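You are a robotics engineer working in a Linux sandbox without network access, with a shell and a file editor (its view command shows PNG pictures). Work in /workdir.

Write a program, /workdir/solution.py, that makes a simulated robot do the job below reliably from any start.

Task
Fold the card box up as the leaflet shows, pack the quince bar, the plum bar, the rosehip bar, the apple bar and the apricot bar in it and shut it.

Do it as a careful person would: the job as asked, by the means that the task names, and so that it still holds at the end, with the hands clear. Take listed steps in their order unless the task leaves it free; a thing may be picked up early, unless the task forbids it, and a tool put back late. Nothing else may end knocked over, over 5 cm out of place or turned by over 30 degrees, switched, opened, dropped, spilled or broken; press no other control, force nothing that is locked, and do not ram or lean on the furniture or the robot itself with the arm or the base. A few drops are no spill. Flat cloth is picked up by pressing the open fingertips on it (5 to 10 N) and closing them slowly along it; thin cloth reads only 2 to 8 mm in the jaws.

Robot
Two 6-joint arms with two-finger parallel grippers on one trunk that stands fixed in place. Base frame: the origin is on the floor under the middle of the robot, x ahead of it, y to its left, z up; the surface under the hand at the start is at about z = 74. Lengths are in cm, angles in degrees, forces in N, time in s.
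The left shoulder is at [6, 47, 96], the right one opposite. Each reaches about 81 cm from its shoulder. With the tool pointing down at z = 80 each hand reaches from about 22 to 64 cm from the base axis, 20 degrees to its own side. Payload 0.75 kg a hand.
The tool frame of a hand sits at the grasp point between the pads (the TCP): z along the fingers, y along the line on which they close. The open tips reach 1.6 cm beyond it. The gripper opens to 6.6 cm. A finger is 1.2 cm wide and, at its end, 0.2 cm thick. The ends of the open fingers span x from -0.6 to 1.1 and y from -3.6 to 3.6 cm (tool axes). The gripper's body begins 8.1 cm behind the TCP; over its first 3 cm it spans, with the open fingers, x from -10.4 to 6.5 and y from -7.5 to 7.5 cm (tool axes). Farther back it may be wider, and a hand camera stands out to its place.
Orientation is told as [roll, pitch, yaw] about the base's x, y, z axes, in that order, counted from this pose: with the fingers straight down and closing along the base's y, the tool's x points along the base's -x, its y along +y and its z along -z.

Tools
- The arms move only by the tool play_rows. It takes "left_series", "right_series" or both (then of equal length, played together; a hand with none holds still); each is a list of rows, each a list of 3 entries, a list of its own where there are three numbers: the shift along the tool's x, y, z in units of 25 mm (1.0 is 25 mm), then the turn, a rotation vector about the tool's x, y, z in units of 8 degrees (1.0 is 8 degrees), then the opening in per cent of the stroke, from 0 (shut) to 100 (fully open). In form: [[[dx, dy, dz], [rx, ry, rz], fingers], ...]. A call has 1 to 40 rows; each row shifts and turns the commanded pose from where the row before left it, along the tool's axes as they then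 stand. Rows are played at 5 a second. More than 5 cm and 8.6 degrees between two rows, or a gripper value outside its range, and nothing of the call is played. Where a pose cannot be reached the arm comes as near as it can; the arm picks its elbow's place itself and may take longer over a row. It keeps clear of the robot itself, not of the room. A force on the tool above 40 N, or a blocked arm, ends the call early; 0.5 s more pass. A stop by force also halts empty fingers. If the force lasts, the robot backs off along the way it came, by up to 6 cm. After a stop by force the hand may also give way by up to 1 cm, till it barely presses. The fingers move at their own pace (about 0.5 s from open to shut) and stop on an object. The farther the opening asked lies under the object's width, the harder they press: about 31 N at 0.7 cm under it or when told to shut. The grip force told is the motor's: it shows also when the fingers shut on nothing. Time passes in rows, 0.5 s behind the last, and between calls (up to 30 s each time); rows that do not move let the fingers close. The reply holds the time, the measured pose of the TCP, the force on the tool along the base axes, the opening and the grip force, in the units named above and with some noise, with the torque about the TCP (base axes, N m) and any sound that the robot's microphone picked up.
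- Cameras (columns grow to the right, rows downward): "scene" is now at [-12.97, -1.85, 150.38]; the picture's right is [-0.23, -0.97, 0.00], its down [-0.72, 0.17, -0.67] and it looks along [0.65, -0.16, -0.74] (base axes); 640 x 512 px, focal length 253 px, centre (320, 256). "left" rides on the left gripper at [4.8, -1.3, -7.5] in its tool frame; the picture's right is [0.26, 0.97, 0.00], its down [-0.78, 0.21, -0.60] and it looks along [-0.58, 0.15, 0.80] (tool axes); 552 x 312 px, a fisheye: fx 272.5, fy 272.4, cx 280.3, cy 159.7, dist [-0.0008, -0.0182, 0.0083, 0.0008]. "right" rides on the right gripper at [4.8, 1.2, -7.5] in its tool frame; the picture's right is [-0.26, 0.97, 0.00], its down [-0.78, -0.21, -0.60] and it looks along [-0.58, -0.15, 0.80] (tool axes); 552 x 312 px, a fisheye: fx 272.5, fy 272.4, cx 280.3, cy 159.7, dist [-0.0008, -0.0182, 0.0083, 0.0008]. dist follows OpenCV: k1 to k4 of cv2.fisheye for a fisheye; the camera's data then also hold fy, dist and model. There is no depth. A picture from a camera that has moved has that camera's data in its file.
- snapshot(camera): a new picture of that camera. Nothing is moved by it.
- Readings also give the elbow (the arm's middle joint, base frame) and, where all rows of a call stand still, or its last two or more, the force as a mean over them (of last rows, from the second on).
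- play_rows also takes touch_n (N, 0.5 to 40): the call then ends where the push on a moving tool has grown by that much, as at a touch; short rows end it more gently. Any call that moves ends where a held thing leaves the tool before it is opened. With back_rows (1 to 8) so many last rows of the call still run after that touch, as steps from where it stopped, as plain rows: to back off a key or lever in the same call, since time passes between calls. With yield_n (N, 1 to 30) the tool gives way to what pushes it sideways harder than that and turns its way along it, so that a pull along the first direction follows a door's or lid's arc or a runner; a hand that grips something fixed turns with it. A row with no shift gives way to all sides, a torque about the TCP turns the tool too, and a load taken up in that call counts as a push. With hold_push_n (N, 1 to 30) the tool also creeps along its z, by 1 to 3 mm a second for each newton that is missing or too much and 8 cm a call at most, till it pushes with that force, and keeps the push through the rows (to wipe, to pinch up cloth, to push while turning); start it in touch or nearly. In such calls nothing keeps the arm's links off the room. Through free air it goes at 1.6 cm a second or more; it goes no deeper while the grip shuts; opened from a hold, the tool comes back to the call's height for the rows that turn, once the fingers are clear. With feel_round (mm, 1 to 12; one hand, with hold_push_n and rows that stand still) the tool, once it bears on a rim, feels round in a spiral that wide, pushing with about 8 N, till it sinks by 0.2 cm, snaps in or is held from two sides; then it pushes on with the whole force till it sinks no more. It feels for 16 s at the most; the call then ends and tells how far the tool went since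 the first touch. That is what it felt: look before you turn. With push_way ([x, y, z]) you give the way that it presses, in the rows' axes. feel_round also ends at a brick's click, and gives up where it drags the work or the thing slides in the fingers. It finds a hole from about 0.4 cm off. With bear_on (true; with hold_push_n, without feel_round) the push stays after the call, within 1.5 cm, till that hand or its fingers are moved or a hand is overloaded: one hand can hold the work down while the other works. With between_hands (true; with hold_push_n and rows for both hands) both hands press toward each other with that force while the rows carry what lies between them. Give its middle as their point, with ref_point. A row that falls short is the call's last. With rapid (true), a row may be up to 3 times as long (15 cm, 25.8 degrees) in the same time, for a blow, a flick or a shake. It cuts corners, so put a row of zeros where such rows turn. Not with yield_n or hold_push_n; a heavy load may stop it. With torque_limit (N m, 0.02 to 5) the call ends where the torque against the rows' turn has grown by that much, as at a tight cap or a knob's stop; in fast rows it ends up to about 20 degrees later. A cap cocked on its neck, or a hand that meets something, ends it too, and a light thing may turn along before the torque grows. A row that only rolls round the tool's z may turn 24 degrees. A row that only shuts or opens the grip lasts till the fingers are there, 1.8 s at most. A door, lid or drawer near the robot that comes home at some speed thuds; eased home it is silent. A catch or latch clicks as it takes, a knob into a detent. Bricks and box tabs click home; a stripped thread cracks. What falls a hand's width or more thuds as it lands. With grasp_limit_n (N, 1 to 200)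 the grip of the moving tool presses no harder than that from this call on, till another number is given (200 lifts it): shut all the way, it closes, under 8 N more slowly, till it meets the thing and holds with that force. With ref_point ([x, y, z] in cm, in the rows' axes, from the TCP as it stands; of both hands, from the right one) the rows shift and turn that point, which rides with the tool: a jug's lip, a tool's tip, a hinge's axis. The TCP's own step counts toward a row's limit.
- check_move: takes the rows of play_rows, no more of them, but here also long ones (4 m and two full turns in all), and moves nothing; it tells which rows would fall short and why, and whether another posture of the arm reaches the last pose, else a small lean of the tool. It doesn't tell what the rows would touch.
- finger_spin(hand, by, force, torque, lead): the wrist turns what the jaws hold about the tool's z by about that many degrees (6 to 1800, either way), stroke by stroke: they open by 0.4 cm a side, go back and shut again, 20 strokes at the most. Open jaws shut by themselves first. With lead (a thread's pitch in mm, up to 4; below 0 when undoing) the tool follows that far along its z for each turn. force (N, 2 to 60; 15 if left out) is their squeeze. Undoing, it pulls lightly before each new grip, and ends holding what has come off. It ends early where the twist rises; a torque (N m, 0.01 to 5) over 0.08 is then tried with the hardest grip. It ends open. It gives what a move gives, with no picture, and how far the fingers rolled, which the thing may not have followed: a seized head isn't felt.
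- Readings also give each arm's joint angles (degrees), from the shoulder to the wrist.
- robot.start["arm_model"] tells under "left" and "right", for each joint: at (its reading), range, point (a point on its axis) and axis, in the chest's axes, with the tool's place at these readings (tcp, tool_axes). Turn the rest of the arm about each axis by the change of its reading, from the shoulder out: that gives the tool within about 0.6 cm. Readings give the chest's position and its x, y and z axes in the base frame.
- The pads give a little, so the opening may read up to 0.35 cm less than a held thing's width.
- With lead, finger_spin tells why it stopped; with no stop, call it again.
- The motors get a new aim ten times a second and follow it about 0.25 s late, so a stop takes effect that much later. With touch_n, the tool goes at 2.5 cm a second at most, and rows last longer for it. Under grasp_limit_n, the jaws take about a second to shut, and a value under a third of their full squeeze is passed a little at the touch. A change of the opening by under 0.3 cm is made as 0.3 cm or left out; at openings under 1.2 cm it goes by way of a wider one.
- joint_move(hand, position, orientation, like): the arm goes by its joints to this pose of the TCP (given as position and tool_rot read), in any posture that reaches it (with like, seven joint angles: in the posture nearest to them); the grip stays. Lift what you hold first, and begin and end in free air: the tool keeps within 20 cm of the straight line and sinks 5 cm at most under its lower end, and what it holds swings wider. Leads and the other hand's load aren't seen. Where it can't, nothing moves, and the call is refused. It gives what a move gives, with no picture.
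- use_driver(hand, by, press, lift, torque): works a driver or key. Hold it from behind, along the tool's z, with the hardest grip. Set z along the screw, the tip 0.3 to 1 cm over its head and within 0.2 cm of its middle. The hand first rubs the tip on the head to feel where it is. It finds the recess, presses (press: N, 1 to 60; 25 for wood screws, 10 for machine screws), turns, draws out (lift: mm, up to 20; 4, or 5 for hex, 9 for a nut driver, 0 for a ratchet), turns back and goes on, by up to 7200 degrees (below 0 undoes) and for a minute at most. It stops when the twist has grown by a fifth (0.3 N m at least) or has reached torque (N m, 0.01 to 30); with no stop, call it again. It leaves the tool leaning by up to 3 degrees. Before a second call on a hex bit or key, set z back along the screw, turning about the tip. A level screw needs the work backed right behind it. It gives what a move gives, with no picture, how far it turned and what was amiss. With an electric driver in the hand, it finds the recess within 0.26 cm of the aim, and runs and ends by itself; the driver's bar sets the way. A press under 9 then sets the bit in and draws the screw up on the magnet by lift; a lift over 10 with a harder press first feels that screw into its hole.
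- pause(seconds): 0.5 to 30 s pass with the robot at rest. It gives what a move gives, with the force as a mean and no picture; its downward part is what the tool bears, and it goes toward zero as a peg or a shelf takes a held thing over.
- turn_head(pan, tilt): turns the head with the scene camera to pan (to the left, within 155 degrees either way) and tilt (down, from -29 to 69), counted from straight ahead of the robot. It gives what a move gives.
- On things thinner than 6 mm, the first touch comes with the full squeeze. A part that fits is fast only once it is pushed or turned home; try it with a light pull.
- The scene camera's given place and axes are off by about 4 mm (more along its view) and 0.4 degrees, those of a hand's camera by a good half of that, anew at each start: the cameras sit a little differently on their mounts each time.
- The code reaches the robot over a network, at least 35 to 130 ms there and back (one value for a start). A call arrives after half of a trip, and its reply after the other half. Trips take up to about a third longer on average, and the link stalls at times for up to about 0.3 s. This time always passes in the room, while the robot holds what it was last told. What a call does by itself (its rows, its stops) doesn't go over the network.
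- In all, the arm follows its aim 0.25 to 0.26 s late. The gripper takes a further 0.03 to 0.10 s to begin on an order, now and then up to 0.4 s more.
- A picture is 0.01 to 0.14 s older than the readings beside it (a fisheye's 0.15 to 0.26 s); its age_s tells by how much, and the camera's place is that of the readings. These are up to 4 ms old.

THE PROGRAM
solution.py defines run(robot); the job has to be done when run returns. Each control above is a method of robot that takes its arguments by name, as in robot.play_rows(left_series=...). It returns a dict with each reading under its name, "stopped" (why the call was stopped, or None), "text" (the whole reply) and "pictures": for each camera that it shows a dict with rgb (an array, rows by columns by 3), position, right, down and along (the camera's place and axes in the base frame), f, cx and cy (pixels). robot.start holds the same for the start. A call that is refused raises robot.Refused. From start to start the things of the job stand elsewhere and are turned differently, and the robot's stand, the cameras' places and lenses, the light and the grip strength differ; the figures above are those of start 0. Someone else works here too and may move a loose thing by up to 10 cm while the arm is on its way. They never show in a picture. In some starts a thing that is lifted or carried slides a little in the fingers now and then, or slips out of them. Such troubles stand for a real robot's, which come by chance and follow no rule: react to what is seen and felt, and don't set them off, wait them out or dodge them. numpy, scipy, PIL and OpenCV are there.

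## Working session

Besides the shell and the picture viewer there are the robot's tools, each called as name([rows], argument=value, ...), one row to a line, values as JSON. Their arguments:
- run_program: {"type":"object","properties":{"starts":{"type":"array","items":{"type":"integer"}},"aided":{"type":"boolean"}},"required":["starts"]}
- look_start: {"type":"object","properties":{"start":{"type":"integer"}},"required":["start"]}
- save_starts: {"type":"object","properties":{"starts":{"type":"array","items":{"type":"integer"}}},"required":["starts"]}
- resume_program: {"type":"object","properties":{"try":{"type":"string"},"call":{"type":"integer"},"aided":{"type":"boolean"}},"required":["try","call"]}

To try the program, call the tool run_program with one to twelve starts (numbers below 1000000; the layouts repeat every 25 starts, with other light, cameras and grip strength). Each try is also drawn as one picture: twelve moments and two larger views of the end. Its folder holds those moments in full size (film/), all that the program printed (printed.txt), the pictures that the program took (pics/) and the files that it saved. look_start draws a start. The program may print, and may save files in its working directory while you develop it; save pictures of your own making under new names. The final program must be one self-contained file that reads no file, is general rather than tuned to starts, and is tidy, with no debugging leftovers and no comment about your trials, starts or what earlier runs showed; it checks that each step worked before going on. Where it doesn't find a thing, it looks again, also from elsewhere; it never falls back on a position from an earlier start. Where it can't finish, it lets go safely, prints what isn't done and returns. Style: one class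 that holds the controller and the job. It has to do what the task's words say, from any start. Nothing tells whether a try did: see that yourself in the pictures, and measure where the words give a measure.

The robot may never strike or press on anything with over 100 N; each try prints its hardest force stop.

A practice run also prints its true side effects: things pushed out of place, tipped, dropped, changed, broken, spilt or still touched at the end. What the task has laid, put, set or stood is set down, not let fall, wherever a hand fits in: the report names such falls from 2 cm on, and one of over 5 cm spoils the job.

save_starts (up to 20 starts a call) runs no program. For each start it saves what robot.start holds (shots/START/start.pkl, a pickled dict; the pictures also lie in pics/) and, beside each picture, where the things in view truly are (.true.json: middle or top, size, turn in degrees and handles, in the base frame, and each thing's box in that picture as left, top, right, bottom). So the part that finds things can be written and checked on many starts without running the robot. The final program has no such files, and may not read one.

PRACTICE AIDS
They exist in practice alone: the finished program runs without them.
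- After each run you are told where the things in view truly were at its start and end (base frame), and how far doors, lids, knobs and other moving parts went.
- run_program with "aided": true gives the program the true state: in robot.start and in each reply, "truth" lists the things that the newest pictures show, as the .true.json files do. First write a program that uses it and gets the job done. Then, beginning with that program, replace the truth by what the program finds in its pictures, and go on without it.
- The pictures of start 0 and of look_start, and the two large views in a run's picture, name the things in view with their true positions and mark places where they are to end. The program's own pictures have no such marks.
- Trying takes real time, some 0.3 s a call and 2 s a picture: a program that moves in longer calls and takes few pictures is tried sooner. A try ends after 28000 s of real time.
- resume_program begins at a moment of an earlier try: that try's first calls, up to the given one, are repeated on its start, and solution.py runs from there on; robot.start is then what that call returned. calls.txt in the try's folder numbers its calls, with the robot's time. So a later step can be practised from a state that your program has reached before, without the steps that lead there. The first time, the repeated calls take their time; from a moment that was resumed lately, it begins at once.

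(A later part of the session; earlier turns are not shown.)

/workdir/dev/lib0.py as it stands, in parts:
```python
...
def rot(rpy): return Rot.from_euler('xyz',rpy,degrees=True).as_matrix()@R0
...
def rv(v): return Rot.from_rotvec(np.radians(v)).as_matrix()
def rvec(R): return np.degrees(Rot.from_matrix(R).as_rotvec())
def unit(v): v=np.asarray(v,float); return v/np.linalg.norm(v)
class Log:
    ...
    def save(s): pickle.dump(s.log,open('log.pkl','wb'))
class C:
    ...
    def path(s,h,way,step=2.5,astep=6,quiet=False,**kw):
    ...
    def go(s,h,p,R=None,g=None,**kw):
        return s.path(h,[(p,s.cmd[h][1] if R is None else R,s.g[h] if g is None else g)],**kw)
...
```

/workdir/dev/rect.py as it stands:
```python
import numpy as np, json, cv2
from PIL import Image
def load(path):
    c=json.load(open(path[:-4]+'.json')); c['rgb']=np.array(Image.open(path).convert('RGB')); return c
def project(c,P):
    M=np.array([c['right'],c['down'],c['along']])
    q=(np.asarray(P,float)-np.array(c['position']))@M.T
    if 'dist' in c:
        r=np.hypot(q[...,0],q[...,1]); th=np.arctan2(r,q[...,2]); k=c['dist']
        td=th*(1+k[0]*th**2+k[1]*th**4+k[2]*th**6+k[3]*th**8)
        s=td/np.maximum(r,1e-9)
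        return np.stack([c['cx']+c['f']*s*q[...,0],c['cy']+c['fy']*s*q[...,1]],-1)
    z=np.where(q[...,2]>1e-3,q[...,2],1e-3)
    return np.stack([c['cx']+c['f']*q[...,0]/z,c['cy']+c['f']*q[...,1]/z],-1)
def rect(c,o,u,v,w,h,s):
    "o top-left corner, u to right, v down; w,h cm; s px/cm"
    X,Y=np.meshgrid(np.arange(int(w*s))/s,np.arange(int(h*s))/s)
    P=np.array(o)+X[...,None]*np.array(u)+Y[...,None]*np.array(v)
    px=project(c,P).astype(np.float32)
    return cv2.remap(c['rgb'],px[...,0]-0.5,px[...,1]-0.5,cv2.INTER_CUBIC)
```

```bash
cd /workdir/runs/005_start13; grep -E "^[0-9]+ (left|right)|^[0-9]+$|^None" printed.txt | cut -c1-170; python3 -c "
import pickle
L=pickle.load(open('log.pkl','rb'))
for i in (37,38,51,52):
    print(i,L[i][0],{k:v for k,v in L[i][1].items() if 'series' not in k},[l for l in L[i][2]['text'].split('\n') if not l.startswith(('left','chest','head','right_'))], L[i][2]['right_position'])
print(L[37][2].keys())
"
```

```text
1 left cmd [ 32.  35. 100.] err [ 0.13 -0.33 -0.04] [-0.2  0.2  0.3] F [7.9, -4.3, 1.8] w 0.0 None
2 right cmd [ 40. -12.  85.] err [0.05 0.39 0.7 ] [ 0.7 -0.4  0. ] F [1.2, 2.1, 4.4] w 0.0 None
3 right cmd [ 40.3 -12.   85. ] err [-0.24  0.29  0.28] [0.4 0.  0.2] F [-6.3, -6.0, 0.7] w 0.0 None
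4 right cmd [ 40.6 -12.   85. ] err [-0.43  0.13  0.05] [0.2 0.2 0.2] F [-12.1, -9.3, 0.8] w 0.0 None
5 right cmd [ 40.9 -12.   85. ] err [-0.39  0.17  0.15] [0.2 0.2 0.2] F [-10.9, -8.7, -0.8] w 0.0 None
6 right cmd [ 41.2 -12.   85. ] err [-0.43  0.17  0.17] [0.2 0.2 0.2] F [-10.7, -10.2, 0.2] w 0.0 None
7 right cmd [ 42. -12.  85.] err [-0.39  0.09  0.15] [0.2 0.2 0.1] F [-11.2, -9.1, 0.1] w 0.0 None
8 right cmd [ 41.7 -12.   85. ] err [-0.07  0.11  0.15] [0.2 0.2 0.1] F [-1.8, -1.5, 0.8] w 0.0 None
9 right cmd [ 41.4 -12.   85. ] err [0.23 0.12 0.04] [0.3 0.1 0.1] F [6.7, 4.7, 0.1] w 0.0 None
10 right cmd [ 41.1 -12.   85. ] err [ 0.3   0.04 -0.22] [0.1 0.4 0.2] F [8.8, 6.9, -0.5] w 0.0 None
11 right cmd [ 40.8 -12.   85. ] err [ 0.24 -0.11 -0.6 ] [-0.3  0.7  0.2] F [11.3, 10.5, -3.1] w 0.0 None
12 right cmd [ 40.5 -12.   85. ] err [ 0.17 -0.04 -0.75] [-0.3  0.8  0.2] F [11.9, 10.5, -3.1] w 0.0 None
13 right cmd [ 40. -12.  85.] err [ 0.18 -0.06 -0.73] [-0.3  0.7  0.2] F [11.2, 10.2, -3.9] w 0.0 None
14 right cmd [ 40.  -11.7  85. ] err [ 0.03 -0.25 -0.7 ] [-0.3  0.8  0.2] F [2.2, 0.1, -3.6] w 0.0 None
15 right cmd [ 40.  -11.4  85. ] err [-0.11 -0.32 -0.57] [-0.4  0.8  0.2] F [-4.3, -5.7, -3.2] w 0.0 None
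16 right cmd [ 40.  -11.1  85. ] err [-0.06 -0.35 -0.28] [-0.1  0.5  0.2] F [-6.4, -8.2, -1.4] w 0.0 None
17 right cmd [ 40.  -10.8  85. ] err [-0.05 -0.23  0.09] [0.2 0.3 0.2] F [-9.3, -10.1, 0.2] w 0.0 None
18 right cmd [ 40. -10.  85.] err [-0.02 -0.24  0.09] [0.2 0.2 0.2] F [-9.5, -11.4, -0.1] w 0.0 None
19 right cmd [ 40.  -10.3  85. ] err [-0.01  0.1   0.09] [0.2 0.2 0.2] F [1.9, 2.0, 0.5] w 0.0 None
20 right cmd [ 40.  -10.6  85. ] err [-0.07  0.33 -0.08] [0.2 0.3 0.2] F [6.4, 7.2, 0.6] w 0.0 None
21 right cmd [ 40.  -10.9  85. ] err [-0.17  0.33 -0.43] [-0.1  0.5  0.2] F [7.3, 9.5, -0.6] w 0.0 None
22 right cmd [ 40.  -11.2  85. ] err [-0.19  0.25 -0.73] [-0.4  0.8  0.1] F [10.4, 12.9, -2.4] w 0.0 None
23 right cmd [ 40.  -11.5  85. ] err [-0.19  0.3  -0.69] [-0.4  0.8  0.2] F [10.4, 11.1, -2.1] w 0.0 None
24 right cmd [ 40. -12.  85.] err [-0.19  0.36 -0.71] [-0.3  0.7  0.2] F [10.0, 11.9, -2.6] w 0.0 None
25 right cmd [ 40.  -12.   85.3] err [-0.19  0.32 -0.77] [-0.2  0.6  0.2] F [9.0, 11.6, -3.7] w 0.0 None
26 right cmd [ 40.  -12.   85.6] err [-0.26  0.2  -0.8 ] [-0.4  0.8  0.2] F [6.7, 9.0, -4.5] w 0.0 None
27 right cmd [ 40.  -12.   85.9] err [-0.35  0.11 -0.98] [-0.6   1.    0.21] F [4.2, 5.6, -5.9] w 0.0 None
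28 right cmd [ 40.  -12.   86.2] err [-0.43  0.05 -1.07] [-0.7   1.1   0.21] F [2.0, 3.3, -5.9] w 0.0 None
29 right cmd [ 40. -12.  87.] err [-0.53 -0.09 -1.23] [-0.9   1.3   0.21] F [-1.2, -0.4, -6.5] w 0.0 None
30 right cmd [ 40.  -12.   86.7] err [-0.47 -0.03 -0.87] [-0.7   1.1   0.21] F [0.8, 2.0, -3.7] w 0.0 None
31 right cmd [ 40.  -12.   86.4] err [-0.36  0.11 -0.56] [-0.4  0.8  0.2] F [3.1, 3.8, -3.1] w 0.0 None
32 right cmd [ 40.  -12.   86.1] err [-0.25  0.2  -0.26] [-0.   0.5  0.2] F [3.0, 4.6, -0.5] w 0.0 None
33 right cmd [ 40.  -12.   85.8] err [-0.15  0.3   0.04] [0.2 0.2 0.2] F [3.9, 4.8, 1.0] w 0.0 None
34 right cmd [ 40.  -12.   85.5] err [-0.06  0.37  0.33] [0.5 0.  0.1] F [1.9, 1.9, 2.3] w 0.0 None
35 right cmd [ 40. -12.  85.] err [0.03 0.48 0.64] [ 0.8 -0.3  0.1] F [0.8, 2.0, 3.2] w 0.0 None
36 right cmd [ 40. -12.  77.] err [0.1  0.57 0.74] [ 0.7 -0.3  0.1] F [1.3, 2.2, 3.7] w 0.0 None
16
37 right cmd [ 40. -12.  73.] err [0.14 0.55 3.01] [ 0.7 -0.3  0.1] F [-2.9, -3.0, 0.6] w 0.0 stopped in row 8 (right hand): the force on the tool changed by as much as w
39 right cmd [ 40.14 -11.45  76.01] err [-0.01  0.    0.01] [0. 0. 0.] F [-3.2, -2.5, 0.6] w 0.0 None
40 right cmd [ 40.14 -11.45  75.71] err [0.04 0.07 0.31] [ 0.2 -0.1  0. ] F [-0.3, -0.7, 2.2] w 0.0 None
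41 right cmd [ 40.14 -11.45  75.41] err [0.08 0.11 0.61] [ 0.3 -0.3  0. ] F [-3.0, -3.5, 6.4] w 0.0 None
42 right cmd [ 40.14 -11.45  75.11] err [0.09 0.11 0.9 ] [ 0.4 -0.3  0. ] F [-4.1, -5.5, 9.9] w 0.0 None
43 right cmd [ 40.14 -11.45  74.81] err [0.1  0.12 1.2 ] [ 0.4 -0.3  0. ] F [-9.5, -10.5, 14.9] w 0.0 None
44 right cmd [ 40.14 -11.45  75.41] err [0.1  0.12 0.6 ] [ 0.4 -0.3  0. ] F [-1.6, -2.7, 6.9] w 0.0 None
45 right cmd [ 40.14 -11.45  76.01] err [0.07 0.09 0.01] [ 0.3 -0.2  0. ] F [0.6, 0.0, -0.2] w 0.0 None
46 right cmd [ 40.14 -11.45  76.51] err [-0.12 -0.11 -0.48] [-0.3  0.4 -0. ] F [1.5, 1.7, -2.6] w 0.0 None
47 right cmd [ 40.14 -11.45  77.01] err [-0.26 -0.24 -0.97] [-0.7  0.8  0. ] F [3.7, 4.0, -6.2] w 0.0 None
48 right cmd [ 40.14 -11.45  78.01] err [-0.27 -0.27 -0.94] [-0.7  0.8  0. ] F [4.0, 3.8, -5.9] w 0.0 None
50 right cmd [ 40.  -12.   76.5] err [-0.18  0.27  0.02] [0. 0. 0.] F [4.8, 7.3, -1.1] w 0.0 None
51 right cmd [ 40.  -12.   76.5] err [-0.13  0.32  0.01] [ 0.2 -0.1  0. ] F [3.0, 5.4, -0.2] w 0.0 None
52 right cmd [ 40.  -12.   76.5] err [-0.23  0.07 -0.51] [0.1 0.  0.3] F [-7.2, -7.4, 8.6] w 0.0 None
53 right cmd [38.  -6.  76.5] err [ 1.12 -0.77 -0.46] [ 0.1 -0.7 -0.6] F [-6.1, -13.0, 9.1] w 0.0 None
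54 right cmd [38. -6. 80.] err [-0.26 -0.57 -2.51] [-1.3   0.8   0.31] F [2.0, 0.3, -6.3] w 0.0 None
37 play_rows {'touch_n': 5} ['clock: 35.0', "right joints allow a turn about the tool's z of: [130.0, -220.0]", "stopped in row 8 (right hand): the force on the tool changed by as much as was asked; the commanded pose now lies on the row's line, as far along as the tool got"] [40.14, -11.45, 76.01]
38 pause {'seconds': 1} ['clock: 36.5'] [40.13, -11.45, 76.02]
51 play_rows {'hold_push_n': 5} ['clock: 46.3', "right joints allow a turn about the tool's z of: [130.0, -220.0]"] [39.87, -11.68, 76.51]
52 play_rows {'hold_push_n': 5} ['clock: 48.9', "right joints allow a turn about the tool's z of: [130.0, -220.0]"] [39.77, -11.93, 75.99]
dict_keys(['stopped', 'text', 'clock', 'left_position', 'left_tool_rot', 'left_ft_force', 'left_ft_torque', 'left_gripper_width', 'left_finger_force', 'left_joint angles', 'left_elbow', 'right_position', 'right_tool_rot', 'right_ft_force', 'right_ft_torque', 'right_gripper_width', 'right_finger_force', 'right_joint angles', 'right_elbow', "right joints allow a turn about the tool's z of", 'chest position', 'chest axes', 'head pan, tilt', 'stopped in row 8 (right hand)', 'truth'])
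```

```bash
cd /workdir && cat > dev/kin0.py <<'EOF'
class Arm:
    J=[0,1,3,4,5,6]
    def __init__(s,m,chest):
        s.q0=np.array(m['at'])[s.J]; s.pt=np.array(m['point'])[s.J]+chest
        s.ax=np.array([unit(m['axis'][j]) for j in s.J]); s.lim=np.array(m['range'])[s.J]
        s.p0=np.array(m['tcp'])+chest; s.R0=Rot.from_matrix(np.array(m['tool_axes']).T).as_matrix()
    def fk(s,q):
        R=np.eye(3); t=np.zeros(3); P=[];A=[]
        for i in range(6):
            P.append(R@s.pt[i]+t); A.append(R@s.ax[i])
            Ri=rv(s.ax[i]*(q[i]-s.q0[i]))
            t=R@(s.pt[i]-Ri@s.pt[i])+t; R=R@Ri
        p=R@s.p0+t; A=np.array(A); P=np.array(P)
        return p,R@s.R0,np.vstack([np.radians(np.cross(A,p-P)).T,A.T])
    def ik(s,p,R,q):
        q=np.array(q,float)
        for it in range(50):
            p1,R1,J=s.fk(q); e=np.r_[p-p1,rvec(R@R1.T)]
            if np.abs(e).max()<1e-3: return q,True
            dq=np.linalg.solve(J.T@J+1e-4*np.eye(6),J.T@e); q+=dq*min(1,20/np.abs(dq).max())
        return q,False
EOF
cat > /tmp/an.py <<'EOF'
exec(open('/workdir/dev/lib0.py').read()); exec(open('/workdir/dev/kin0.py').read())
L=pickle.load(open('/workdir/runs/005_start13/log.pkl','rb'))
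st=L[0][2]; A=Arm(st['arm_model']['right'],np.array([0,0,96.]))
p=np.array(st['right_position']);R=rot(st['right_tool_rot'])
for i,(n,kw,r) in enumerate(L[1:37],1):
    for row in kw.get('right_series',[]):
        p=p+R@np.array(row[0])*2.5; R=R@rv(np.array(row[1])*8)
    q=np.array(r['right_joint angles'])[A.J]
    pm,Rm,J=A.fk(q)
    q2,_=A.ik(np.array(r['right_position']),rot(r['right_tool_rot']),q)
    qc,_=A.ik(p,R,q)
    Jm=J.copy(); Jm[:3]*=180/np.pi/100
    tau=Jm.T@np.r_[r['right_ft_force'],r['right_ft_torque']]
    print(i,'fkerr',pm-r['right_position'],'q-qc',q2-qc,'tau',tau)
EOF
python3 /tmp/an.py
```

```text
1 fkerr [-0.    0.02 -0.05] q-qc [-0.01 -0.02  0.07  0.04  0.08 -0.  ] tau [-0.04  0.63  1.55 -0.06  1.07  0.03]
2 fkerr [ 0.01  0.01 -0.02] q-qc [ 0.19 -0.5  -0.57  0.22  0.29  0.1 ] tau [ 0.22 -2.3  -1.87  0.14 -0.38  0.07]
3 fkerr [ 0.02  0.01 -0.03] q-qc [ 0.32 -0.34  0.02  0.31  0.03 -0.  ] tau [0.08 0.57 2.6  0.02 1.72 0.1 ]
4 fkerr [0.02 0.04 0.04] q-qc [ 0.35 -0.42  0.66  0.31 -0.24  0.02] tau [0.99 1.12 4.54 0.37 2.88 0.09]
5 fkerr [ 0.02 -0.02  0.02] q-qc [ 0.35 -0.41  0.42  0.31 -0.01  0.02] tau [0.73 1.77 4.55 0.28 2.64 0.1 ]
6 fkerr [0.03 0.01 0.03] q-qc [ 0.38 -0.48  0.51  0.31 -0.03  0.05] tau [0.11 1.35 4.53 0.08 2.8  0.1 ]
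7 fkerr [-0.04  0.04 -0.04] q-qc [ 0.27 -0.53  0.65  0.31 -0.11  0.05] tau [0.58 1.42 4.43 0.29 2.77 0.12]
8 fkerr [-0.03  0.05 -0.04] q-qc [ 0.03 -0.07 -0.19  0.31  0.26 -0.19] tau [ 0.06 -0.    0.66  0.02  0.61  0.04]
9 fkerr [-0.04  0.03 -0.02] q-qc [-0.2   0.34 -0.7   0.31  0.22 -0.42] tau [-0.61 -0.8  -2.46 -0.34 -1.48 -0.07]
10 fkerr [-0.05 -0.01 -0.05] q-qc [-0.35  0.77 -0.93  0.38  0.38 -0.7 ] tau [-0.51 -0.86 -3.29 -0.28 -2.08 -0.13]
11 fkerr [-0.05  0.03  0.03] q-qc [-0.4   1.13 -0.78  0.3   0.36 -0.72] tau [-0.09 -0.1  -4.01 -0.22 -2.94 -0.18]
12 fkerr [-0.01 -0.01  0.02] q-qc [-0.32  1.3  -0.77  0.39  0.25 -0.68] tau [-0.38 -0.17 -4.17 -0.26 -3.01 -0.14]
13 fkerr [-0.    0.01  0.04] q-qc [-0.32  1.22 -0.65  0.32  0.14 -0.65] tau [-0.27  0.27 -3.79 -0.25 -2.9  -0.16]
14 fkerr [ 0.   -0.    0.01] q-qc [-0.38  0.8   0.04  0.4  -0.06 -0.75] tau [-0.62  1.44  0.3  -0.34 -0.47 -0.12]
15 fkerr [-0.04 -0.05 -0.03] q-qc [-0.29  0.46  0.38  0.32  0.01 -0.62] tau [-0.28  2.26  3.06 -0.24  1.28 -0.13]
16 fkerr [-0.01  0.01  0.01] q-qc [-0.35 -0.04  0.66  0.32 -0.2  -0.68] tau [-0.39  1.76  3.65 -0.24  1.97 -0.12]
17 fkerr [ 0.01 -0.01  0.03] q-qc [-0.28 -0.41  0.55  0.39 -0.08 -0.64] tau [ 0.05  1.23  4.19 -0.1   2.58 -0.14]
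18 fkerr [-0.01 -0.02 -0.02] q-qc [-0.28 -0.44  0.61  0.31 -0.18 -0.6 ] tau [-0.29  1.54  4.6  -0.19  2.83 -0.09]
19 fkerr [0.04 0.   0.03] q-qc [-0.03  0.05 -0.27  0.31  0.22 -0.35] tau [-0.01 -0.42 -0.88  0.03 -0.42 -0.01]
20 fkerr [-0.   -0.04  0.01] q-qc [ 0.17  0.47 -0.68  0.39  0.27 -0.18] tau [-0.01 -1.22 -3.08  0.08 -1.78  0.1 ]
21 fkerr [-0.01  0.02  0.02] q-qc [ 0.28  0.86 -0.65  0.32  0.21 -0.05] tau [ 0.43 -0.92 -3.53  0.28 -2.24  0.12]
22 fkerr [0.02 0.02 0.04] q-qc [ 0.24  1.25 -0.73  0.33  0.32 -0.  ] tau [ 0.49 -0.63 -4.6   0.31 -3.19  0.12]
23 fkerr [-0.    0.    0.01] q-qc [ 0.28  1.28 -0.86  0.33  0.42 -0.06] tau [-0.09 -0.58 -4.23  0.06 -2.88  0.12]
24 fkerr [-0.06  0.01 -0.02] q-qc [ 0.33  1.28 -0.81  0.32  0.23 -0.01] tau [ 0.33 -0.39 -4.25  0.27 -2.95  0.15]
25 fkerr [-0.01 -0.02  0.03] q-qc [ 0.3   1.18 -0.5   0.32 -0.12 -0.03] tau [ 0.65 -0.   -3.92  0.3  -3.06  0.09]
26 fkerr [-0.02  0.02  0.02] q-qc [ 0.26  1.13 -0.35  0.32  0.06 -0.08] tau [ 0.57  0.79 -2.57  0.3  -2.39  0.11]
27 fkerr [-0.01  0.02 -0.01] q-qc [ 0.26  1.23 -0.13  0.33  0.03 -0.08] tau [ 0.29  1.95 -0.83  0.18 -1.56  0.12]
28 fkerr [-0.01 -0.    0.04] q-qc [ 0.28  1.2   0.11  0.33 -0.04 -0.06] tau [ 0.31  2.31  0.22  0.18 -0.92  0.1 ]
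29 fkerr [-0.02  0.02  0.01] q-qc [ 0.25  1.17  0.51  0.33 -0.12 -0.09] tau [0.2  3.15 2.   0.08 0.08 0.09]
30 fkerr [-0.04  0.01 -0.05] q-qc [ 0.25  0.86  0.29  0.33  0.12 -0.08] tau [ 0.31  1.67  0.44  0.21 -0.34  0.08]
31 fkerr [-0.01  0.01  0.02] q-qc [ 0.27  0.67 -0.02  0.32  0.19 -0.06] tau [ 0.16  1.15 -0.58  0.08 -0.85  0.03]
32 fkerr [-0.03  0.02  0.02] q-qc [ 0.23  0.38 -0.13  0.39  0.1  -0.13] tau [ 0.41 -0.12 -1.4   0.21 -0.89  0.08]
33 fkerr [-0.03  0.02  0.02] q-qc [ 0.26  0.17 -0.38  0.31  0.21 -0.07] tau [ 0.15 -1.   -2.13  0.14 -1.12  0.1 ]
34 fkerr [-0.05  0.03  0.03] q-qc [ 0.21 -0.09 -0.53  0.38  0.26 -0.04] tau [-0.1  -1.28 -1.37  0.02 -0.42  0.07]
35 fkerr [-0.03  0.02  0.04] q-qc [ 0.23 -0.36 -0.7   0.37  0.27 -0.03] tau [ 0.35 -1.62 -1.37  0.15 -0.25  0.05]
36 fkerr [0.01 0.03 0.03] q-qc [ 0.27 -0.46 -0.81  0.33  0.55 -0.02] tau [ 0.2  -2.11 -1.67  0.12 -0.34  0.09]
```

```bash
cd /workdir && cat > /tmp/an.py <<'EOF'
import sys; sys.path.insert(0,'/workdir/dev')
from rect import *
ims=[]
for i,z in ((9,74),(9,83.3),(13,74),(23,74),(17,74),(22,74)):
    c=load(f'shots/{i}/pics/000_scene.png')
    im=rect(c,[90,60,z],[0,-1,0],[-1,0,0],140,95,4.5)
    for x in range(0,91,10):
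        y=int((90-x)*4.5); cv2.line(im,(0,y),(12,y),(0,255,0),1); cv2.putText(im,str(x),(14,y+4),0,0.4,(0,255,0))
    for yy in range(-70,61,10):
        x=int((60-yy)*4.5); cv2.line(im,(x,0),(x,10),(0,255,0),1); cv2.putText(im,str(yy),(x-8,22),0,0.35,(0,255,0))
    ims.append(im)
Image.fromarray(np.vstack([np.hstack(ims[:3]),np.hstack(ims[3:])])).save('/tmp/a.png')
EOF
python3 /tmp/an.py
```

```text
(no output)
```

View /tmp/a.png

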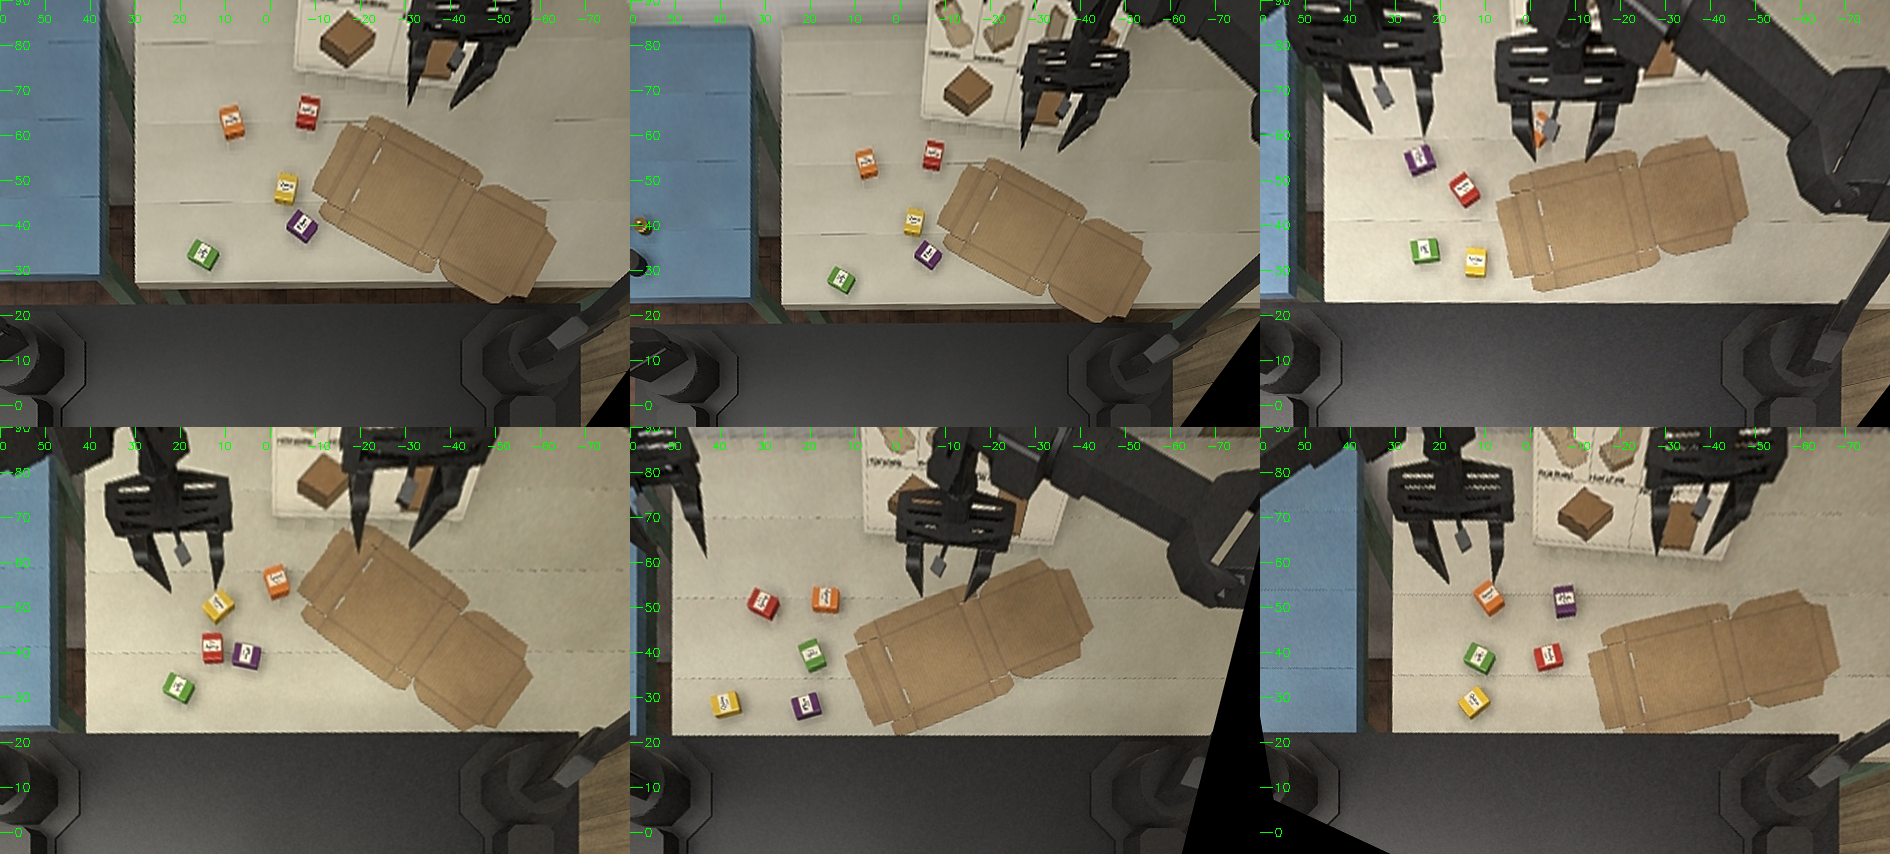

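```bash
cd /workdir && cat > dev/e2.py <<'EOF'
def main(robot):
    c=C(robot)
    rng=np.random.default_rng(1)
    c.go('left',[30,35,100],rot([0,0,0]),100,quiet=True)
    for h,sg in (('right',-1),('left',1)):
        for i in range(16):
            p=np.array([rng.uniform(30,46),sg*rng.uniform(-4,16) if h=='left' else -rng.uniform(0,25),rng.uniform(82,90)])
            R=rot([-sg*rng.uniform(10,40),rng.uniform(-20,20),0])@rv([0,0,rng.uniform(-60,60)])
            A=Arm(robot.start['arm_model'][h],np.array([0,0,96.]))
            if np.linalg.norm(p-20*R[:,2]-A.pt[1])>58: continue
            c.go(h,p,R,quiet=True)
            robot.pause(seconds=0.5)
            robot.snapshot(camera=h)
        c.go(h,[30,sg*35,100],rot([0,0,0]),quiet=True)
    robot.snapshot(camera='scene')
EOF
cat dev/lib0.py dev/kin0.py dev/e2.py > solution.py
```

```text
(no output)
```

run_program(starts=[13,17], aided=true)

```text
start 13: the program ran to its end; ended at 120 s after 100 calls; force stops 0; side effects: none; picture: runs/006_start13/film.png
truly, at the start (base frame, cm): card box middle [39.9, -11.9, 74.1], turned -167.0 degrees; quince bar middle [30.2, 12.1, 74.9], turned -94.0 degrees; card box inside top [40.0, -12.0, 74.3], turned -167.0 degrees; plum bar middle [52.4, 24.4, 74.9], turned -158.0 degrees; rosehip bar middle [45.9, 14.6, 74.9], turned -54.0 degrees; apple bar middle [32.7, 23.3, 74.9], turned -172.0 degrees; apricot bar middle [59.1, -1.7, 74.9], turned -130.0 degrees; card box right front ear middle [26.3, -2.9, 74.1], turned to 0.0 degrees (shut 90.0, open 0.0); card box front wall middle [37.2, -0.5, 74.1], turned to -0.0 degrees (shut 90.0, open 0.0); card box wall top middle [36.7, 1.9, 74.1], turned to 0.0 degrees (shut 90.0, open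 0.0); card box right side middle [29.0, -14.5, 74.1], turned to 0.0 degrees (shut 90.0, open 0.0); card box inner wall middle [36.1, 4.1, 74.1], turned to 0.0 degrees (shut 90.0, open 0.0); card box left front ear middle [48.1, 2.3, 74.1], turned to 0.0 degrees (shut 90.0, open 0.0); card box right back ear middle [31.7, -25.8, 74.1], turned to 0.0 degrees (shut 90.0, open 0.0); card box left side middle [50.8, -9.3, 74.1], turned to 0.0 degrees (shut 90.0, open 0.0); card box back wall middle [42.6, -23.3, 74.1], turned to -0.0 degrees (shut 90.0, open 0.0)
truly, at the end (base frame, cm): card box middle [39.9, -11.9, 74.1], turned -167.0 degrees; quince bar middle [30.2, 12.1, 74.9], turned -94.0 degrees; card box inside top [40.0, -12.0, 74.3], turned -167.0 degrees; plum bar middle [52.4, 24.4, 74.9], turned -158.0 degrees; rosehip bar middle [45.9, 14.6, 74.9], turned -54.0 degrees; apple bar middle [32.7, 23.3, 74.9], turned -172.0 degrees; apricot bar middle [59.1, -1.7, 74.9], turned -130.0 degrees; card box right lid wing middle [35.3, -36.8, 74.1], turned to 0.0 degrees (shut 90.0, open 0.0); card box right back ear middle [31.7, -25.8, 74.1], turned to 0.0 degrees (shut 90.0, open 0.0); card box lid middle [45.2, -34.2, 74.1], turned to 0.0 degrees (shut 90.0, open 0.0); card box back wall middle [42.6, -23.3, 74.1], turned to -0.0 degrees (shut 90.0, open 0.0); card box lid flap middle [47.7, -44.7, 74.1], turned to 0.0 degrees (shut 90.0, open 0.0); card box right side middle [29.0, -14.5, 74.1], turned to 0.0 degrees (shut 90.0, open 0.0); card box left lid wing middle [55.3, -32.1, 74.1], turned to 0.0 degrees (shut 90.0, open 0.0); card box left back ear middle [53.5, -20.6, 74.1], turned to 0.0 degrees (shut 90.0, open 0.0); card box inner wall middle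 [36.1, 4.1, 74.1], turned to 0.0 degrees (shut 90.0, open 0.0)
truly, parts that move: card box right front ear turns from 90 (shut) to 0 (open) degrees: 0 at the start, 0 to 0 on the way, 0 at the end; card box front wall turns from 90 (shut) to 0 (open) degrees: -0 at the start, -0 to -0 on the way, -0 at the end; card box wall top turns from 90 (shut) to 0 (open) degrees: 0 at the start, 0 to 0 on the way, 0 at the end; card box right side turns from 90 (shut) to 0 (open) degrees: 0 at the start, 0 to 0 on the way, 0 at the end; card box inner wall turns from 90 (shut) to 0 (open) degrees: 0 at the start, 0 to 0 on the way, 0 at the end; card box left front ear turns from 90 (shut) to 0 (open) degrees: 0 at the start, 0 to 0 on the way, 0 at the end; card box right back ear turns from 90 (shut) to 0 (open) degrees: 0 at the start, 0 to 0 on the way, 0 at the end; card box left side turns from 90 (shut) to 0 (open) degrees: 0 at the start, 0 to 0 on the way, 0 at the end

start 17: the program ran to its end; ended at 121 s after 100 calls; force stops 0; side effects: none; picture: runs/006_start17/film.png
truly, at the start (base frame, cm): card box middle [39.1, -7.8, 74.1], turned -157.0 degrees; quince bar middle [28.5, 38.4, 74.9], turned 13.0 degrees; card box inside top [39.2, -8.0, 74.3], turned -157.0 degrees; plum bar middle [28.1, 20.6, 74.9], turned 16.0 degrees; rosehip bar middle [50.7, 30.2, 74.9], turned 154.0 degrees; apple bar middle [39.4, 19.3, 74.9], turned 113.0 degrees; apricot bar middle [51.6, 16.4, 74.9], turned 176.0 degrees; card box right side middle [28.8, -12.1, 74.1], turned to 0.0 degrees (shut 90.0, open 0.0); card box front wall middle [34.6, 3.0, 74.1], turned to -0.0 degrees (shut 90.0, open 0.0); card box right front ear middle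 [24.2, -1.1, 74.1], turned to 0.0 degrees (shut 90.0, open 0.0); card box wall top middle [33.7, 5.2, 74.1], turned to 0.0 degrees (shut 90.0, open 0.0); card box inner wall middle [32.8, 7.4, 74.1], turned to 0.0 degrees (shut 90.0, open 0.0); card box back wall middle [43.6, -18.7, 74.1], turned to -0.0 degrees (shut 90.0, open 0.0); card box left side middle [49.5, -3.5, 74.1], turned to 0.0 degrees (shut 90.0, open 0.0); card box right back ear middle [33.2, -22.9, 74.1], turned to 0.0 degrees (shut 90.0, open 0.0); card box left front ear middle [44.9, 7.4, 74.1], turned to 0.0 degrees (shut 90.0, open 0.0)
truly, at the end (base frame, cm): card box middle [39.1, -7.8, 74.1], turned -157.0 degrees; quince bar middle [28.5, 38.4, 74.9], turned 13.0 degrees; card box inside top [39.2, -8.0, 74.3], turned -157.0 degrees; plum bar middle [28.1, 20.6, 74.9], turned 16.0 degrees; rosehip bar middle [50.7, 30.2, 74.9], turned 154.0 degrees; apple bar middle [39.4, 19.3, 74.9], turned 113.0 degrees; apricot bar middle [51.6, 16.4, 74.9], turned 176.0 degrees; card box right lid wing middle [38.5, -33.2, 74.1], turned to 0.0 degrees (shut 90.0, open 0.0); card box right back ear middle [33.2, -22.9, 74.1], turned to 0.0 degrees (shut 90.0, open 0.0); card box lid middle [47.9, -29.0, 74.1], turned to 0.0 degrees (shut 90.0, open 0.0); card box back wall middle [43.6, -18.7, 74.1], turned to -0.0 degrees (shut 90.0, open 0.0); card box lid flap middle [52.0, -39.0, 74.1], turned to 0.0 degrees (shut 90.0, open 0.0); card box right side middle [28.8, -12.1, 74.1], turned to 0.0 degrees (shut 90.0, open 0.0); card box inner wall middle [32.8, 7.4, 74.1], turned to 0.0 degrees (shut 90.0, open 0.0); card box left lid wing middle [57.5, -25.3, 74.1], turned to 0.0 degrees (shut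 90.0, open 0.0); card box wall top middle [33.7, 5.2, 74.1], turned to 0.0 degrees (shut 90.0, open 0.0)
truly, parts that move: card box right side turns from 90 (shut) to 0 (open) degrees: 0 at the start, 0 to 0 on the way, 0 at the end; card box front wall turns from 90 (shut) to 0 (open) degrees: -0 at the start, -0 to -0 on the way, -0 at the end; card box right front ear turns from 90 (shut) to 0 (open) degrees: 0 at the start, 0 to 0 on the way, 0 at the end; card box wall top turns from 90 (shut) to 0 (open) degrees: 0 at the start, 0 to 0 on the way, 0 at the end; card box inner wall turns from 90 (shut) to 0 (open) degrees: 0 at the start, 0 to 0 on the way, 0 at the end; card box back wall turns from 90 (shut) to 0 (open) degrees: -0 at the start, -0 to -0 on the way, -0 at the end; card box left side turns from 90 (shut) to 0 (open) degrees: 0 at the start, 0 to 0 on the way, 0 at the end; card box right back ear turns from 90 (shut) to 0 (open) degrees: 0 at the start, 0 to 0 on the way, 0 at the end
```

```bash
cd /workdir && cat > /tmp/an.py <<'EOF'
exec(open('/workdir/dev/lib0.py').read()); exec(open('/workdir/dev/kin0.py').read())
for run in ('006_start13','006_start17'):
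  L=pickle.load(open(f'/workdir/runs/{run}/log.pkl','rb'))
  for h in ('right','left'):
    st=L[0][2]; A=Arm(st['arm_model'][h],np.array([0,0,96.]))
    p=np.array(st[h+'_position']);R=rot(st[h+'_tool_rot']); qc=A.q0.copy()
    E=[];S=[];Q=[];E2=[]
    for i,(n,kw,r) in enumerate(L[1:],1):
        rows=kw.get(h+'_series',[])
        if not rows: continue
        qs=[qc]
        for row in rows:
            p=p+R@np.array(row[0])*2.5; R=R@rv(np.array(row[1])*8)
            qc,_=A.ik(p,R,qc); qs.append(qc)
        q=np.array(r[h+'_joint angles'])[A.J]
        q2,_=A.ik(np.array(r[h+'_position']),rot(r[h+'_tool_rot']),q)
        r2=L[i+1][2]
        q3,_=A.ik(np.array(r2[h+'_position']),rot(r2[h+'_tool_rot']),q)
        E.append(q2-qc); S.append(qs[-1]-qs[-2]); Q.append(q); E2.append(q3-qc)
        if run.endswith('13') and h=='right': print('dq',S[-1],'e',E[-1],'after',E2[-1],np.abs(A.fk(q)[0]-r[h+'_position']).max().round(2))
    E=np.array(E);S=np.array(S);E2=np.array(E2)
    for nm,EE in (('now',E),('later',E2)):
      print(run,h,nm,' | '.join('%.2f %.2f (%.2f)'%(*(c:=np.linalg.lstsq(np.c_[np.ones(m.sum()),-np.sign(S[m,j])],EE[m,j],rcond=None)[0]),np.std(EE[m,j]-c[0]+c[1]*np.sign(S[m,j]))) for j in range(6) for m in [np.abs(S[:,j])>0.3]))
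EOF
python3 /tmp/an.py
cat > /tmp/an2.py <<'EOF'
import sys,glob; sys.path.insert(0,'/workdir/dev')
from rect import *
ims=[]
a=np.radians(13); U=np.array([np.cos(a),np.sin(a),0]); V=np.array([-np.sin(a),np.cos(a),0]); O=np.array([39.9,-11.9,74.28])
fs=sorted(glob.glob('runs/006_start13/pics/*_right.png'))[1:7]+sorted(glob.glob('runs/006_start13/pics/*_left.png'))[1:4]
for f in fs:
    c=load(f); s=10
    im=rect(c,O+16*U+22*V,-V,-U,62,32,s)
    P=lambda u,v:(int((22-v)*s),int((16-u)*s))
    cv2.rectangle(im,P(9.15,9.66),P(-9.15,-9.66),(0,255,0),1)
    cv2.rectangle(im,P(13.25,9.33),P(-13.25,-9.33),(0,255,255),1)
    ims.append(im)
Image.fromarray(np.vstack([np.hstack(ims[i:i+3]) for i in (0,3,6)])).save('/tmp/a.png')
EOF
python3 /tmp/an2.py
```

```text
dq [ -4.38   3.5    1.16   9.02   1.91 -14.13] e [ 0.49 -0.35 -0.5   0.28  0.39  0.28] after [ 0.48 -0.3  -0.47  0.54  0.52  0.16] 0.04
dq [  1.64   6.03 -12.19  -2.41   9.74   7.09] e [-0.3  -0.68  1.11  0.79 -0.35 -0.73] after [-0.3  -0.54  0.78  0.69 -0.08 -0.74] 0.03
dq [ -0.58  -3.54   8.15   9.83  -8.11 -14.28] e [ 0.45  0.7  -0.72  0.49  0.65 -0.11] after [ 0.44  0.54 -0.2   1.73 -0.04 -1.11] 0.02
dq [ 0.53  1.21 -2.57  0.79  1.89  5.9 ] e [-0.25 -0.55  0.61  0.07  0.06 -0.47] after [-0.21 -0.46  0.5   0.06  0.06 -0.43] 0.02
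dq [-2.76  0.4   0.19  0.55 -1.65 -3.86] e [ 0.23  0.28 -0.22  0.57  0.22  0.09] after [ 0.2   0.23  0.06  0.76 -0.07 -0.21] 0.03
dq [ 1.56  1.9  -2.69  3.14  1.32 -0.35] e [-0.13 -0.75  1.04  0.2  -0.23 -0.17] after [-0.13 -0.73  0.93  0.31 -0.22 -0.18] 0.07
dq [ 0.83 -1.96  3.04 -3.51  0.93  1.6 ] e [-0.31  0.9  -0.59  0.49 -0.14 -0.43] after [-0.34  0.8  -0.45  0.36 -0.06 -0.49] 0.05
dq [-0.89  2.2  -4.23  2.14  0.1  -4.3 ] e [ 0.24 -0.67  0.99  0.09  0.07  0.09] after [ 0.28 -0.6   0.87  0.09 -0.12  0.11] 0.04
dq [-2.03 -3.15  5.73  8.1  -1.63 -9.93] e [ 0.46  0.51 -0.71 -0.27  0.45  0.53] after [ 0.42  0.44 -0.49  0.06  0.48  0.19] 0.06
dq [ 1.23  3.98 -7.06 -1.32  4.15  0.57] e [-0.28 -0.66  0.97  0.49 -0.26 -0.66] after [-0.29 -0.44  0.54  0.25  0.11 -0.63] 0.02
dq [ 0.34  1.13 -1.7  -1.44  0.31 -3.29] e [-0.37 -0.39  0.42  0.35  0.15  0.28] after [-0.35 -0.34  0.33  0.33  0.15  0.18] 0.02
dq [-1.96 -3.4   5.43  7.69 -2.47 -8.13] e [ 0.32  0.74 -0.7  -0.09  0.5   0.13] after [ 0.33  0.59 -0.49  0.2   0.39  0.14] 0.04
dq [-0.41  4.15 -7.25 -0.09  6.06  5.29] e [ 0.29 -0.68  1.03  0.39 -0.44 -0.58] after [ 0.27 -0.35  0.44  0.34  0.11 -0.52] 0.01
dq [-1.02 -0.44  0.78  0.33  0.46 -6.8 ] e [ 0.1   1.15 -0.58  0.73  0.22 -0.07] after [ 0.07  1.1  -0.52  0.83  0.25 -0.14] 0.01
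dq [ 2.23  3.15 -6.02 -2.44  1.65  4.54] e [-0.1  -0.66  0.96  0.53 -0.   -0.51] after [-0.1  -0.45  0.55  0.45  0.09 -0.37] 0.03
dq [ 0.79 -1.26  4.57 -2.83 -2.91  6.24] e [-0.34  1.24 -0.75  0.45  0.51 -0.67] after [-0.32  1.16 -0.6   0.27  0.45 -0.56] 0.04
dq [-2.86 -2.92  0.8  -0.22  3.02 -2.11] e [-0.05  0.23 -0.23  0.83 -0.4  -0.23] after [-0.11  0.11 -0.03  0.87 -0.38 -0.3 ] 0.03
006_start13 right now 0.01 0.27 (0.14) | 0.14 0.65 (0.31) | 0.15 0.74 (0.20) | 0.37 0.14 (0.25) | 0.19 0.28 (0.23) | -0.25 0.33 (0.18)
006_start13 right later 0.00 0.26 (0.14) | 0.14 0.54 (0.29) | 0.11 0.51 (0.19) | 0.45 -0.06 (0.41) | 0.14 0.10 (0.23) | -0.33 0.21 (0.30)Traceback (most recent call last):
  File "/tmp/an.py", line 18, in <module>
    q3,_=A.ik(np.array(r2[h+'_position']),rot(r2[h+'_tool_rot']),q)
                       ~~^^^^^^^^^^^^^^^
KeyError: 'left_position'
```

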